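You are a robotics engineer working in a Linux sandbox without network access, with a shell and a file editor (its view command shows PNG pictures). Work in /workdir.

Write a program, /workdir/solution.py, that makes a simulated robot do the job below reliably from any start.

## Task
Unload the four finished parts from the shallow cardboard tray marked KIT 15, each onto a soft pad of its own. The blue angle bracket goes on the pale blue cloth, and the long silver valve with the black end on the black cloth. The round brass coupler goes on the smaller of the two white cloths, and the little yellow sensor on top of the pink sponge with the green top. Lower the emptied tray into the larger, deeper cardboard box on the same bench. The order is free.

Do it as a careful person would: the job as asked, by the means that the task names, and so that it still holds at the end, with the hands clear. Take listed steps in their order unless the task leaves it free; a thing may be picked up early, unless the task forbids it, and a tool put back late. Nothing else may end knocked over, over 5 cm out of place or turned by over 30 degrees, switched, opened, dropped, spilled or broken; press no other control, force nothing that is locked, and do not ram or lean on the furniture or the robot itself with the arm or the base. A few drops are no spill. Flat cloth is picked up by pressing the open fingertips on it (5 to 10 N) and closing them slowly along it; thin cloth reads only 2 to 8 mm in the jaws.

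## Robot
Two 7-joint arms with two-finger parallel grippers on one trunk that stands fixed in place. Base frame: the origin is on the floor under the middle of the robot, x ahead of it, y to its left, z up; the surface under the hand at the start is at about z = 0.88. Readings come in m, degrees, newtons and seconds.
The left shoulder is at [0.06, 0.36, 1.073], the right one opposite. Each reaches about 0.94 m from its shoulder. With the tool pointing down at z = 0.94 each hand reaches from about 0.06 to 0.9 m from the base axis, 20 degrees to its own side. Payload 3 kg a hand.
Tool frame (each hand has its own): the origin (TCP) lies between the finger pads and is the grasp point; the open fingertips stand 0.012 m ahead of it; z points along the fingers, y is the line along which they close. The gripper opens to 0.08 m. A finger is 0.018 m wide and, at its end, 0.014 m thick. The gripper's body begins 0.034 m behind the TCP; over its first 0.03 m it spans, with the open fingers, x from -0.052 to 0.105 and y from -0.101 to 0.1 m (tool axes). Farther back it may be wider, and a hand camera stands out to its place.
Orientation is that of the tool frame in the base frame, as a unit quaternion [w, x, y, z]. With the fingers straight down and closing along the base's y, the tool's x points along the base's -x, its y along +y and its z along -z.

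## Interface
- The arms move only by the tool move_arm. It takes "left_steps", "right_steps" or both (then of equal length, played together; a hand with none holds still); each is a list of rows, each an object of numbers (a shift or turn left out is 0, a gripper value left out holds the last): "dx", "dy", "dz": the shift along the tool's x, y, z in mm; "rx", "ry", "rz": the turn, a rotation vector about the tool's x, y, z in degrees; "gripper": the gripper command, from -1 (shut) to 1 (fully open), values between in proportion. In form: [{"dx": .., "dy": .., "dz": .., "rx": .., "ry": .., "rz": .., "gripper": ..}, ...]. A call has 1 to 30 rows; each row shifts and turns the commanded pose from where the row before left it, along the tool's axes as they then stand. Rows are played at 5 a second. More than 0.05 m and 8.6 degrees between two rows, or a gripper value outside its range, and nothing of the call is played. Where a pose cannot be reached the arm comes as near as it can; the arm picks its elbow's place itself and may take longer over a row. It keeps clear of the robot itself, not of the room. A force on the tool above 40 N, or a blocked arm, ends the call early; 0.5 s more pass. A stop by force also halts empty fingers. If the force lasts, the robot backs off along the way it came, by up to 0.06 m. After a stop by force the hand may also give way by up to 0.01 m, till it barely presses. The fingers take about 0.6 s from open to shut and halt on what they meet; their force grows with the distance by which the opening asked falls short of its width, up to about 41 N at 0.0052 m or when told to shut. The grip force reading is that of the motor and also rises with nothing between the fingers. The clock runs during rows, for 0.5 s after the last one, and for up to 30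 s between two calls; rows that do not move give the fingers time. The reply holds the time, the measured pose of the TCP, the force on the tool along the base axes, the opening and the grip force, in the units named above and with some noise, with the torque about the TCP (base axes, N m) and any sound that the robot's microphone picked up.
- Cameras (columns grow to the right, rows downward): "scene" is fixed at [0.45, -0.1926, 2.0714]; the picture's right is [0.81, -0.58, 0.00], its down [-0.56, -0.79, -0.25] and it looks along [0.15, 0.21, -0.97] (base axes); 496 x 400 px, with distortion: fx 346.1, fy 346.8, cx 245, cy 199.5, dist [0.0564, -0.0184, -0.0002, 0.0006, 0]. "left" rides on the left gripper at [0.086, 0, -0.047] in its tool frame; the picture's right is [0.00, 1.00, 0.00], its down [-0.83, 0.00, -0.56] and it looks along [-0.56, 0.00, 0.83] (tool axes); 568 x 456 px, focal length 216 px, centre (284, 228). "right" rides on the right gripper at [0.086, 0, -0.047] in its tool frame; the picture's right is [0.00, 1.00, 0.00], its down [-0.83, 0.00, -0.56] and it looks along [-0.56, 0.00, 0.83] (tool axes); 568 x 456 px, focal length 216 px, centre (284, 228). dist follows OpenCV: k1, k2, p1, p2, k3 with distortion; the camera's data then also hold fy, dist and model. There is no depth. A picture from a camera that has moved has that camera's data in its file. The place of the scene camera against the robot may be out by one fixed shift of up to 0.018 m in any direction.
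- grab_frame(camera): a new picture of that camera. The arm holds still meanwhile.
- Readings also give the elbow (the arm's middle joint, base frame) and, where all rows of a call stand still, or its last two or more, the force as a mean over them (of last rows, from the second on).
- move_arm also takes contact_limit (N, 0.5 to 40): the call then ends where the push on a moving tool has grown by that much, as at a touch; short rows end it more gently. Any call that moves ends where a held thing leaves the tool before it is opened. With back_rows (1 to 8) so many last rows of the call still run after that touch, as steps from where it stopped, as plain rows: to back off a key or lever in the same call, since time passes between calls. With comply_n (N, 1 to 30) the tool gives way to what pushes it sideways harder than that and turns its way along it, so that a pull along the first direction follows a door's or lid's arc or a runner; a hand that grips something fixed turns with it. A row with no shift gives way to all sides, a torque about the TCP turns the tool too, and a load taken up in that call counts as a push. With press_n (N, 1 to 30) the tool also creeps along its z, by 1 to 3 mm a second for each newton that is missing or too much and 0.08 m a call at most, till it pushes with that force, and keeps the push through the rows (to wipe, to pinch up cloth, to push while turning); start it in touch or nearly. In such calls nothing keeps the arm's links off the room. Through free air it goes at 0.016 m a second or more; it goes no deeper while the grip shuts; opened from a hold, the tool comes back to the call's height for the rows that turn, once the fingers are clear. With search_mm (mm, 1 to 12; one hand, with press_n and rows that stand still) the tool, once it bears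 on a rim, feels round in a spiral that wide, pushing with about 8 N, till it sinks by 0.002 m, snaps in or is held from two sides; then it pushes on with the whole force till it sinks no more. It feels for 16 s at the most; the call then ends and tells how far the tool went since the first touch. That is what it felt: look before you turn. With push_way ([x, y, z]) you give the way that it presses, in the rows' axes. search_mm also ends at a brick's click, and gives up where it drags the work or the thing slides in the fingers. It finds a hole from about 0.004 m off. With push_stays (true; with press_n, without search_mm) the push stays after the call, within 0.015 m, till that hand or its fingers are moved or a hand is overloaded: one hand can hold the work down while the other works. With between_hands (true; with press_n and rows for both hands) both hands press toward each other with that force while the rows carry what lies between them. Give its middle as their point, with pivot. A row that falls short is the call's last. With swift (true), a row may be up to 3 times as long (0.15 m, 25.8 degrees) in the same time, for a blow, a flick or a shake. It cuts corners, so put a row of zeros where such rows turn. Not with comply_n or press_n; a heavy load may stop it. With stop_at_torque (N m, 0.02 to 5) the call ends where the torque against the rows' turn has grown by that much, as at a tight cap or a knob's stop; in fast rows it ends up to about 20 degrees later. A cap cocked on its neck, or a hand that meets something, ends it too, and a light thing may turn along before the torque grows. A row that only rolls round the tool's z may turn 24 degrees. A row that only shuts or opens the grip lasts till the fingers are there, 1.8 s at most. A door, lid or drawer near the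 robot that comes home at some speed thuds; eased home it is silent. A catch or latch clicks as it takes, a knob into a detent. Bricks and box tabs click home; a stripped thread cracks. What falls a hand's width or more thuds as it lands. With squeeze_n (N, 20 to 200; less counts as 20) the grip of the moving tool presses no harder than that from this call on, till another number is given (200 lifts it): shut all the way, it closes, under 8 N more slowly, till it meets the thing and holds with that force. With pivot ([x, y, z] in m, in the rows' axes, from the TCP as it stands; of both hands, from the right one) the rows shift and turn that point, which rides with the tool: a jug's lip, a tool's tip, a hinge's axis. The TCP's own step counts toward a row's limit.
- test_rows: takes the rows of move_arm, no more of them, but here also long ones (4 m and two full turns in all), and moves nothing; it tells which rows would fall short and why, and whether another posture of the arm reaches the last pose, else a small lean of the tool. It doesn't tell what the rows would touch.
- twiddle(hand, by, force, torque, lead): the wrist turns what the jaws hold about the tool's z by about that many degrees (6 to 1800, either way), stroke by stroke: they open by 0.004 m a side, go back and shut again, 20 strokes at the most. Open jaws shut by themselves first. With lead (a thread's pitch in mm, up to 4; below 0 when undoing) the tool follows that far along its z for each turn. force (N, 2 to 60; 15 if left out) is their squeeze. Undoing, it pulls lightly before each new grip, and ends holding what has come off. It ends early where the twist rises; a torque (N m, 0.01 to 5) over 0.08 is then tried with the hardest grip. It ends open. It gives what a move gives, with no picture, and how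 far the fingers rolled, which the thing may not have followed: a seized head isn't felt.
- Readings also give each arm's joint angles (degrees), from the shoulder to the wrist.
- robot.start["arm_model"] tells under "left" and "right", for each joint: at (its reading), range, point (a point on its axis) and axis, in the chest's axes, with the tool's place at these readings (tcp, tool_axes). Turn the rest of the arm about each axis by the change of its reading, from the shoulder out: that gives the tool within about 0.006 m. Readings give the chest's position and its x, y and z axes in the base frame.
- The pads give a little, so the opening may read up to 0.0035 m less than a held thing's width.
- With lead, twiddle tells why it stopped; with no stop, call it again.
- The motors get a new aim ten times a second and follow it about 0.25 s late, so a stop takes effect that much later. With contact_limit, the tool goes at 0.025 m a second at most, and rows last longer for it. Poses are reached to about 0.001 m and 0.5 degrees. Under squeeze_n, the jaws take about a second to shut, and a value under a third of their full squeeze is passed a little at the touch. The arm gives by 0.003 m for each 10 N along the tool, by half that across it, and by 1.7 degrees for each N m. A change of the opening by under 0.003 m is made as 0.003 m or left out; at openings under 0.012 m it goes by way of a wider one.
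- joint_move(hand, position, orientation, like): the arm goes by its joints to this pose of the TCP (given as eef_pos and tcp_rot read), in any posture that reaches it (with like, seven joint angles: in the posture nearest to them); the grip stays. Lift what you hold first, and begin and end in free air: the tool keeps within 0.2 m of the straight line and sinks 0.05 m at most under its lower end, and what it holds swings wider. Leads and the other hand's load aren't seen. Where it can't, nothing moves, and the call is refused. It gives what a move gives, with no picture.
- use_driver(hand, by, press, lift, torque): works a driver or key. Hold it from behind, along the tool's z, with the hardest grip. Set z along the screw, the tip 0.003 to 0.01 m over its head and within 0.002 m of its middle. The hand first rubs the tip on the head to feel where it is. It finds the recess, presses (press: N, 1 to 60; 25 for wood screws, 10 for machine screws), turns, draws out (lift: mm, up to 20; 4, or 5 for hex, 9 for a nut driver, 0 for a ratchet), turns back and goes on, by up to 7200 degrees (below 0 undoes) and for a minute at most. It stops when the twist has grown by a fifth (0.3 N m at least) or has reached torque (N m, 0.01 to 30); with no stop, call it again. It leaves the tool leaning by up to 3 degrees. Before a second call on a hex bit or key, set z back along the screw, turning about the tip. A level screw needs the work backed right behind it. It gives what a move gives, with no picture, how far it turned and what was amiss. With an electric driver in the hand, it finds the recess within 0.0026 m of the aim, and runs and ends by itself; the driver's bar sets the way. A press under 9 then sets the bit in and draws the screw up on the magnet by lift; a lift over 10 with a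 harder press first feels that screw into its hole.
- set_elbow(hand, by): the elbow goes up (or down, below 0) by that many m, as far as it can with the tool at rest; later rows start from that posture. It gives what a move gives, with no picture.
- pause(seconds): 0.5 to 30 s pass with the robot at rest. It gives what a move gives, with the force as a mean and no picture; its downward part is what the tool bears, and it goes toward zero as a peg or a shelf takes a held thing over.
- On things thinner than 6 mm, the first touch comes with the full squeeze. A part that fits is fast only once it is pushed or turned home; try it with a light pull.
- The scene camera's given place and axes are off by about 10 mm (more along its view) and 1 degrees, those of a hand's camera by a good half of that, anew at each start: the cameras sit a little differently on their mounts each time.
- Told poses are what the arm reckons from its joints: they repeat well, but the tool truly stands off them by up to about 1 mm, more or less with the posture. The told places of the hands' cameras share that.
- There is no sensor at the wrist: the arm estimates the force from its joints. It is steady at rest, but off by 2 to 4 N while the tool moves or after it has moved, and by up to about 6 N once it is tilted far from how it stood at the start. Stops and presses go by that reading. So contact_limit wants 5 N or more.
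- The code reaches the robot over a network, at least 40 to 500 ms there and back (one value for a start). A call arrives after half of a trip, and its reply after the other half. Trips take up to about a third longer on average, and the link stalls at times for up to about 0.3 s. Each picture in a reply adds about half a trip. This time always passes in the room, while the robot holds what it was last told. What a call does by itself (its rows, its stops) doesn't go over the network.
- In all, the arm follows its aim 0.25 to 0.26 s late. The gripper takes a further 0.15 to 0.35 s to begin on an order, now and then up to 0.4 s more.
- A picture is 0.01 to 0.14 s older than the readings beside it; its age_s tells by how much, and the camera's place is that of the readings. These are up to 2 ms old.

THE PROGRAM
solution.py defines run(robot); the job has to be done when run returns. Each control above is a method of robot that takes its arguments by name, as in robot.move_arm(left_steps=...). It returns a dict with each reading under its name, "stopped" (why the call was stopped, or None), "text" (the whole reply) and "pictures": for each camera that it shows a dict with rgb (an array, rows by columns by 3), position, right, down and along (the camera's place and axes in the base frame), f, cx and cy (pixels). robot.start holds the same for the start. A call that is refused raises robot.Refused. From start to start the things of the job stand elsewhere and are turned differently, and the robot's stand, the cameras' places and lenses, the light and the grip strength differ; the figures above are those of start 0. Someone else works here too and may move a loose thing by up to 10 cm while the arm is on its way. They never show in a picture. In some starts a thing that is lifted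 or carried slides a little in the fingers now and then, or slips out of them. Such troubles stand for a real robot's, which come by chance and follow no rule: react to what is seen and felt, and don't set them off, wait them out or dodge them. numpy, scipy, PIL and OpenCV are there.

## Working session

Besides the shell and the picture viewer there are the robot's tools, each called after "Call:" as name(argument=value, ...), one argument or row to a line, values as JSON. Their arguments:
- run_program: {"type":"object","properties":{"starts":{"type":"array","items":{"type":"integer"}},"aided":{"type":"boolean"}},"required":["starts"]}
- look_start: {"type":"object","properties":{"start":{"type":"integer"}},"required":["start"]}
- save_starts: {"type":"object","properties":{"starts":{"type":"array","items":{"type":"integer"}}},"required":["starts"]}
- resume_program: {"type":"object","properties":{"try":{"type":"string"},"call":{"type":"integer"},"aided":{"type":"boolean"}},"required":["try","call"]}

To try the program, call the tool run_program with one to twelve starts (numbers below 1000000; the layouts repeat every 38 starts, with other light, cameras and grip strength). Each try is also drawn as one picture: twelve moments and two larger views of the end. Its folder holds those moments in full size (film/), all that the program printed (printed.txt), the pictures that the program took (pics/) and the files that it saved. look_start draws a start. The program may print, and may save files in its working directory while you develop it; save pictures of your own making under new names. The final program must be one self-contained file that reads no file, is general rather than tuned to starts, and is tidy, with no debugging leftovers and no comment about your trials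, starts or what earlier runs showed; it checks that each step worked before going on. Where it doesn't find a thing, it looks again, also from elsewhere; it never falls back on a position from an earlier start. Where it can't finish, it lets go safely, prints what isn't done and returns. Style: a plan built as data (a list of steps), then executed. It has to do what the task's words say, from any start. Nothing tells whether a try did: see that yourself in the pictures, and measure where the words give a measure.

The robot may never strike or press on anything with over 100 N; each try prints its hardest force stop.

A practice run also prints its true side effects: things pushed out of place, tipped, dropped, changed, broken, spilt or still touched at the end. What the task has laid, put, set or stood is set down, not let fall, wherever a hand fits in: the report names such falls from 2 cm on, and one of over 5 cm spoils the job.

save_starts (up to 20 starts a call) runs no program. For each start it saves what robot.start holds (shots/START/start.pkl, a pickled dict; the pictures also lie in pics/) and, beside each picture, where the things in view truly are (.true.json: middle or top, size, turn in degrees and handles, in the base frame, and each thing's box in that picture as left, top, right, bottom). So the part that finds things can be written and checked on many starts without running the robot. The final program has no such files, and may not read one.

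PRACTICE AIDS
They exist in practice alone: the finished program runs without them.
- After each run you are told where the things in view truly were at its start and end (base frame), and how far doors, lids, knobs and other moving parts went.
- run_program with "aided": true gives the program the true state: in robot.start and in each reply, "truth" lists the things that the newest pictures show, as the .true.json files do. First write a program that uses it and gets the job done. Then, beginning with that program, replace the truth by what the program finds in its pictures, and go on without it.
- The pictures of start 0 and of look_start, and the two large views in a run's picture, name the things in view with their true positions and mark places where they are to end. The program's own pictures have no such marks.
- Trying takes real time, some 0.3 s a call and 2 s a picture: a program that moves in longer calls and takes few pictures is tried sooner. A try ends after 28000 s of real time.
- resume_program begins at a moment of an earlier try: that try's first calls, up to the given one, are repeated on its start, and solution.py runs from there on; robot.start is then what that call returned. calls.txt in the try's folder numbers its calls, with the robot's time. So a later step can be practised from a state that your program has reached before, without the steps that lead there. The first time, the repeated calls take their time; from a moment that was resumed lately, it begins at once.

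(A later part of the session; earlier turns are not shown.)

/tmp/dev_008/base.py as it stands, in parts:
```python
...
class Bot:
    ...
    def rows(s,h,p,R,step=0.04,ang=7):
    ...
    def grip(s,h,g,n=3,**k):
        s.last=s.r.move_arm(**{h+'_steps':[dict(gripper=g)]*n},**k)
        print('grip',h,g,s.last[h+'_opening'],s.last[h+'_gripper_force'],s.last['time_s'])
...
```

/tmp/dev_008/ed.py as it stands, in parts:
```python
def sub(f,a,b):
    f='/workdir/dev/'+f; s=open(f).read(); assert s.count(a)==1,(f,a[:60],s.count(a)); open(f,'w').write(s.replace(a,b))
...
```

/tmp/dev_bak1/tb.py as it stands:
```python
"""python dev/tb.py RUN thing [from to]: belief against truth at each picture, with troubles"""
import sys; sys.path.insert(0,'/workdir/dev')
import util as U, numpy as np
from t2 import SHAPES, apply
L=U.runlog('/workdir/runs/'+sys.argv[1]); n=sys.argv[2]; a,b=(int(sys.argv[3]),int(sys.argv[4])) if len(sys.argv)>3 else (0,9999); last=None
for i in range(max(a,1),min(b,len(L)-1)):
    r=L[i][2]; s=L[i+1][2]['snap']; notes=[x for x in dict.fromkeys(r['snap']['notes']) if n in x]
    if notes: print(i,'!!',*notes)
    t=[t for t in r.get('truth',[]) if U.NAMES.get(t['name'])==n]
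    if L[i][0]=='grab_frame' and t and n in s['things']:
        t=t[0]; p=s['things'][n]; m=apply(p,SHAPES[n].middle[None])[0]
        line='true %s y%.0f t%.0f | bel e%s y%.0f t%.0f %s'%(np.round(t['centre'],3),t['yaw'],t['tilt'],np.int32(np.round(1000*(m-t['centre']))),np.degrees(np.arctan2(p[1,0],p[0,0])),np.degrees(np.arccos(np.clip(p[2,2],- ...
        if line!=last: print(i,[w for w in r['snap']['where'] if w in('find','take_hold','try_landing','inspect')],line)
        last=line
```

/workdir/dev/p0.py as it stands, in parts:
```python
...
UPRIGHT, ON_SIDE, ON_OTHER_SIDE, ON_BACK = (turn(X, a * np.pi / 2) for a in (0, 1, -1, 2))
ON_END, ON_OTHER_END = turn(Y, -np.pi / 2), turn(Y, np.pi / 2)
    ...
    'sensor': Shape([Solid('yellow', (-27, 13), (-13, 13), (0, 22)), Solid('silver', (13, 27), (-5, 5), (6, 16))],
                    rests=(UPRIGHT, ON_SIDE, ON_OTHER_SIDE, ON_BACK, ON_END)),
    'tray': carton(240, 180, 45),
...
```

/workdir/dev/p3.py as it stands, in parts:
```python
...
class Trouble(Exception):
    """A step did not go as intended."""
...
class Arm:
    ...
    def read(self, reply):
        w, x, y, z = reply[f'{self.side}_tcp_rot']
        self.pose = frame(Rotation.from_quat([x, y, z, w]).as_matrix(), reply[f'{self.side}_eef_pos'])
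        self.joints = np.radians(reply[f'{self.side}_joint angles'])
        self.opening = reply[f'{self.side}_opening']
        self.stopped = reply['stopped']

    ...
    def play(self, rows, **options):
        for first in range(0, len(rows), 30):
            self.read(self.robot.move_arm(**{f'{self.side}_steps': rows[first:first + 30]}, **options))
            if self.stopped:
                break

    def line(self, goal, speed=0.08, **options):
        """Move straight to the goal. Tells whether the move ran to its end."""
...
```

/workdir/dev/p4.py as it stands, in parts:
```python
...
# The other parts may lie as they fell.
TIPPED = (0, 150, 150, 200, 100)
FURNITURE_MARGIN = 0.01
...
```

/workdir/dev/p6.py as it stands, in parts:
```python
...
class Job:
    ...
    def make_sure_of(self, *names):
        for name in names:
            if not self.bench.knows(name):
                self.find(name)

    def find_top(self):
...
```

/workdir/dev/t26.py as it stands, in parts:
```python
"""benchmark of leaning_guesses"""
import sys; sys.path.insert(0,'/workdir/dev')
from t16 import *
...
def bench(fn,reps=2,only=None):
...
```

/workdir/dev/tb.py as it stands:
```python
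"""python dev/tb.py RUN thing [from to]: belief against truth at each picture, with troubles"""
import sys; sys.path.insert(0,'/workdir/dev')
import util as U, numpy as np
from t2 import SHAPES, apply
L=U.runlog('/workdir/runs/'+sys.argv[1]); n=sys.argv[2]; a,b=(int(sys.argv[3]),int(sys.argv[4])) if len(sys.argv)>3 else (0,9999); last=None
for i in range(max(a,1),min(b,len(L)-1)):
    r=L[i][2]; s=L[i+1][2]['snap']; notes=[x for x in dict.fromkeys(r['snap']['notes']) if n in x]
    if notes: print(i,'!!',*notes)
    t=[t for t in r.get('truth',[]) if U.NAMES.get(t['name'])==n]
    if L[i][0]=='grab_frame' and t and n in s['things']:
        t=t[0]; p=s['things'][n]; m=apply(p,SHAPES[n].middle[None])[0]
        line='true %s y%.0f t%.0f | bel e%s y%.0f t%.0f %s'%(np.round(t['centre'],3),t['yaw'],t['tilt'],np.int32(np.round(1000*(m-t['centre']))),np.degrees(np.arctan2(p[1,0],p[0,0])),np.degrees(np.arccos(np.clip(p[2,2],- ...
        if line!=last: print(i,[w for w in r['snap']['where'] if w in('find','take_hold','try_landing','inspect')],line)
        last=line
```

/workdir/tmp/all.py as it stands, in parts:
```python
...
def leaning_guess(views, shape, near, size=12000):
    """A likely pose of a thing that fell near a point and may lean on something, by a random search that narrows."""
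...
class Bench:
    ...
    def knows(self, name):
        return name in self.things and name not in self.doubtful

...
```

View /workdir/tmp/b.png

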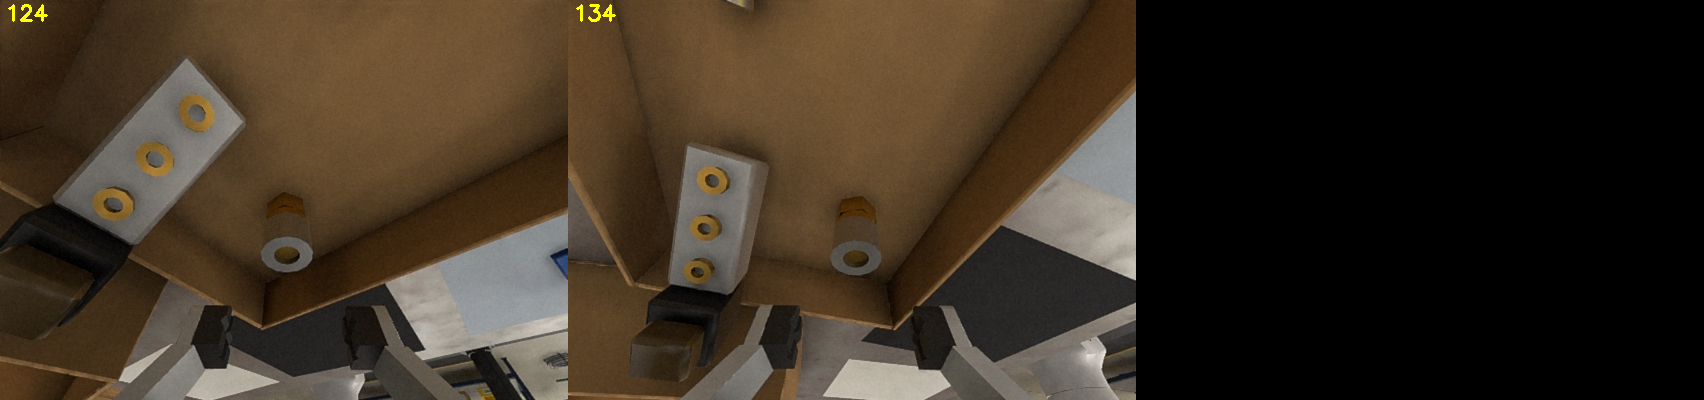

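View /workdir/tmp/a.png

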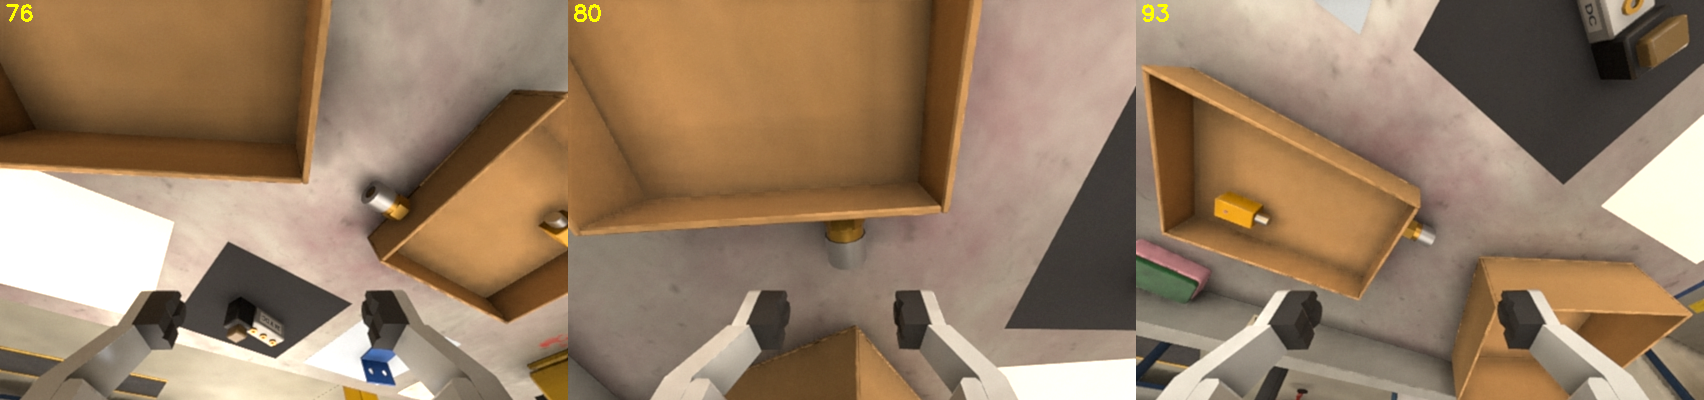

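```bash
cd /workdir; export OMP_NUM_THREADS=1; python dev/tb.py 019_start20 sensor 108 240| cut -c1-170 | awk '{k=$0; sub(/^[0-9]+ /,"",k); if(k!=p)print; p=k}' | tail -32; python dev/tr.py 019_start20 146 200 | grep -v '^ *->' | cut -c1-120 | head -60
```

```text
113 !! <dropped sensor on wall>
115 ['find'] true [0.46  0.151 0.91 ] y-90 t57 | bel e[  0   8 -15] y-90 t0 DOUBT
117 ['find'] true [0.46  0.151 0.91 ] y-90 t57 | bel e[ 2 12 -6] y81 t143 
119 [] true [0.46  0.151 0.91 ] y-90 t57 | bel e[-2 13 -6] y89 t143 
121 [] true [0.46  0.151 0.91 ] y-90 t57 | bel e[ 2 12 -6] y81 t143 DOUBT
130 ['find'] true [0.462 0.161 0.91 ] y-101 t56 | bel e[ 12  70 -19] y86 t180 DOUBT
132 ['find'] true [0.462 0.161 0.91 ] y-101 t56 | bel e[ 2  8 11] y65 t79 
134 ['find'] true [0.462 0.161 0.91 ] y-101 t56 | bel e[ 4  7 11] y68 t79 
136 ['find'] true [0.462 0.161 0.91 ] y-101 t56 | bel e[ 2  8 11] y74 t79 
138 [] true [0.462 0.161 0.91 ] y-101 t56 | bel e[ 2  7 11] y70 t79 
140 [] true [0.462 0.161 0.91 ] y-101 t56 | bel e[ 2  8 11] y74 t62 
143 ['take_hold'] true [0.462 0.161 0.91 ] y-101 t56 | bel e[-2  9 11] y81 t62 
149 ['try_landing'] true [0.271 0.21  0.988] y165 t1 | bel e[14 -4 -5] y-15 t0 
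155 ['try_landing', 'find'] true [0.331 0.18  1.089] y-30 t51 | bel e[-11   7  10] y150 t55 
157 ['try_landing'] true [0.271 0.211 0.989] y165 t4 | bel e[15 -4 -6] y-15 t0 
163 ['try_landing', 'find'] true [0.188 0.151 1.09 ] y-150 t48 | bel e[12  6  8] y30 t55 
165 ['try_landing', 'find'] true [0.399 0.207 1.089] y-1 t48 | bel e[-14   0  10] y179 t55 
167 ['try_landing'] true [0.272 0.209 0.989] y167 t8 | bel e[15 -3 -6] y-14 t0 
173 ['try_landing', 'find'] true [0.337 0.206 1.09 ] y180 t46 | bel e[14 -1  9] y-0 t55 
175 ['try_landing', 'find'] true [0.286 0.152 1.09 ] y-90 t46 | bel e[ 1 14  9] y90 t55 
177 ['try_landing'] true [0.27 0.21 0.99] y165 t9 | bel e[15 -4 -6] y-15 t0 
183 ['try_landing', 'find'] true [0.331 0.179 1.09 ] y-30 t45 | bel e[-11   8   9] y149 t55 
185 ['try_landing'] true [0.271 0.211 0.989] y166 t10 | bel e[14 -4 -6] y-14 t0 
190 !! the sensor could not be set down
191 ['try_landing'] true [0.461 0.157 0.971] y-92 t50 | bel e[-1 14 10] y81 t62 
200 ['find'] true [0.459 0.156 0.895] y-93 t0 | bel e[ 2 15 16] y104 t90 
202 [] true [0.459 0.156 0.895] y-93 t0 | bel e[-1  1  0] y-90 t0 
204 [] true [0.459 0.156 0.895] y-93 t0 | bel e[ 2 15 16] y14 t90 
212 ['find'] true [0.459 0.156 0.895] y-93 t0 | bel e[-2  1  0] y-95 t0 
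217 ['take_hold'] true [0.459 0.156 0.895] y-93 t0 | bel e[-1  2  0] y-93 t0 
223 ['try_landing'] true [0.289 0.204 0.983] y-15 t0 | bel e[-2  1  0] y-15 t0 
230 [] true [0.288 0.207 0.923] y-14 t0 | bel e[-2  1  0] y-15 t0 
146 m r 328 0.461 0.162 0.920 o26.1 take_hold/set_fingers 
147 m r 329 0.462 0.162 0.980 o26.1  
148 j r 333 0.280 0.208 0.990 o26.1 _sab/try_landing 
149 pic r "
150 m r 334 0.280 0.208 0.978 o26.1 _sab/try_landing/lower 
151 m r 336 0.279 0.208 0.958 o26.1 " the force on the tool cha
152 p r 337 0.279 0.208 0.958 o26.1 _sab/try_landing/lower/check_hold 
153 m r 338 0.279 0.207 0.990 o26.1 _sab/try_landing 
154 j r 343 0.327 0.182 1.098 o26.1 _sab/try_landing/find/look_at 
155 pic r "
156 j r 348 0.281 0.208 0.990 o26.1 _sab/try_landing 
157 pic r "
158 m r 349 0.281 0.208 0.978 o26.1 _sab/try_landing/lower 
159 m r 351 0.280 0.209 0.955 o26.1 " the force on the tool cha
160 p r 352 0.281 0.209 0.955 o26.1 _sab/try_landing/lower/check_hold 
161 m r 353 0.280 0.209 0.990 o26.1 _sab/try_landing 
162 j r 355 0.192 0.153 1.098 o26.1 _sab/try_landing/find/look_at 
163 pic r "
164 j r 361 0.394 0.207 1.098 o26.1 " 
165 pic r "
166 j r 366 0.282 0.207 0.989 o26.1 _sab/try_landing 
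167 pic r "
168 m r 368 0.281 0.208 0.978 o26.1 _sab/try_landing/lower 
169 m r 370 0.281 0.207 0.953 o26.1 " the force on the tool cha
170 p r 371 0.281 0.207 0.954 o26.1 _sab/try_landing/lower/check_hold 
171 m r 372 0.281 0.207 0.990 o26.1 _sab/try_landing 
172 j r 374 0.343 0.206 1.098 o26.1 _sab/try_landing/find/look_at 
173 pic r "
174 j r 378 0.286 0.158 1.099 o26.1 " 
175 pic r "
176 j r 382 0.280 0.207 0.990 o26.1 _sab/try_landing 
177 pic r "
178 m r 383 0.279 0.208 0.977 o26.1 _sab/try_landing/lower 
179 m r 385 0.280 0.208 0.953 o26.1 " the force on the tool cha
180 p r 386 0.280 0.207 0.952 o26.1 _sab/try_landing/lower/check_hold 
181 m r 388 0.280 0.207 0.989 o26.1 _sab/try_landing 
182 j r 392 0.327 0.182 1.098 o26.1 _sab/try_landing/find/look_at 
183 pic r "
184 j r 397 0.280 0.208 0.990 o26.1 _sab/try_landing 
185 pic r "
186 m r 398 0.281 0.208 0.978 o26.1 _sab/try_landing/lower 
187 m r 400 0.280 0.209 0.952 o26.1 " the force on the tool cha
188 p r 401 0.280 0.208 0.952 o26.1 _sab/try_landing/lower/check_hold 
189 m r 402 0.280 0.208 0.990 o26.1 _sab/try_landing 
      !! the sensor could not be set down
190 j r 406 0.461 0.162 0.980 o26.1 let_go/_sab/try_landing 
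191 pic r "
192 m r 407 0.462 0.161 0.968 o26.1 let_go/_sab/try_landing/lower 
193 m r 409 0.461 0.162 0.934 o26.1 " 
194 m r 412 0.462 0.162 0.917 o26.1 " the force on the tool cha
195 p r 413 0.462 0.162 0.917 o26.1 let_go/_sab/try_landing/lower/check_hold 
196 m r 414 0.462 0.162 0.917 o48.0 let_go/_sab/release/set_fingers 
197 m r 416 0.462 0.163 0.977 o48.0 let_go/_sab/release 
198 j r 419 0.192 0.153 1.098 o48.0 find/look_at 
199 m r 421 0.192 0.153 1.098 o80.1 find/look_at/set_fingers 
200 pic r find/look_at
```

```bash
cd /workdir; export OMP_NUM_THREADS=1; python - <<'EOF'
import sys; sys.path.insert(0,'/workdir/dev')
from ed import *
sub('p0.py',"rests=(UPRIGHT, ON_SIDE, ON_OTHER_SIDE, ON_BACK, ON_END)),","rests=(UPRIGHT, ON_SIDE, ON_OTHER_SIDE, ON_BACK, ON_END, ON_OTHER_END)),")
sub('p4.py',"TIPPED = (0, 150, 150, 200, 100)","TIPPED = (0, 150, 150, 200, 100, 400)")
sub('p6.py','''        if not self.bench.knows(name):
            raise Trouble(f'the {name} is no longer where it was')''','''        if not self.bench.knows(name):
            self.missed_grips.append(grip.pose)
            raise Trouble(f'the {name} is no longer where it was')''')
sub('p3.py','''            self.read(self.robot.move_arm(**{f'{self.side}_steps': rows[first:first + 30]}, **options))
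''','''            try:
                self.read(self.robot.move_arm(**{f'{self.side}_steps': rows[first:first + 30]}, **options))
            except self.robot.Refused as refusal:
                raise Trouble(f'a move of the {self.side} arm was refused: {refusal}') from refusal
''')
EOF
timeout 300 python - <<'EOF'
import sys; sys.path.insert(0,'dev')
from t26 import *
bench(lambda v,s,n:[leaning_guess(v,s,n) for _ in range(5)],4,('sensor',))
EOF
timeout 200 python dev/mock.py 0:1 4:100; sh dev/build.sh; python -c "import solution"
```

```text
s1 1.8s
0:1 | ok | n75 cpu23 z1.11 |  | the bracket slipped out of the fingers | <sensor moved [-0.05  0.09]> | the sensor lies differently now | the sensor slipped out of the fingers
4:100 | ok | n64 cpu61 z1.11 |  | <drag sensor>
```

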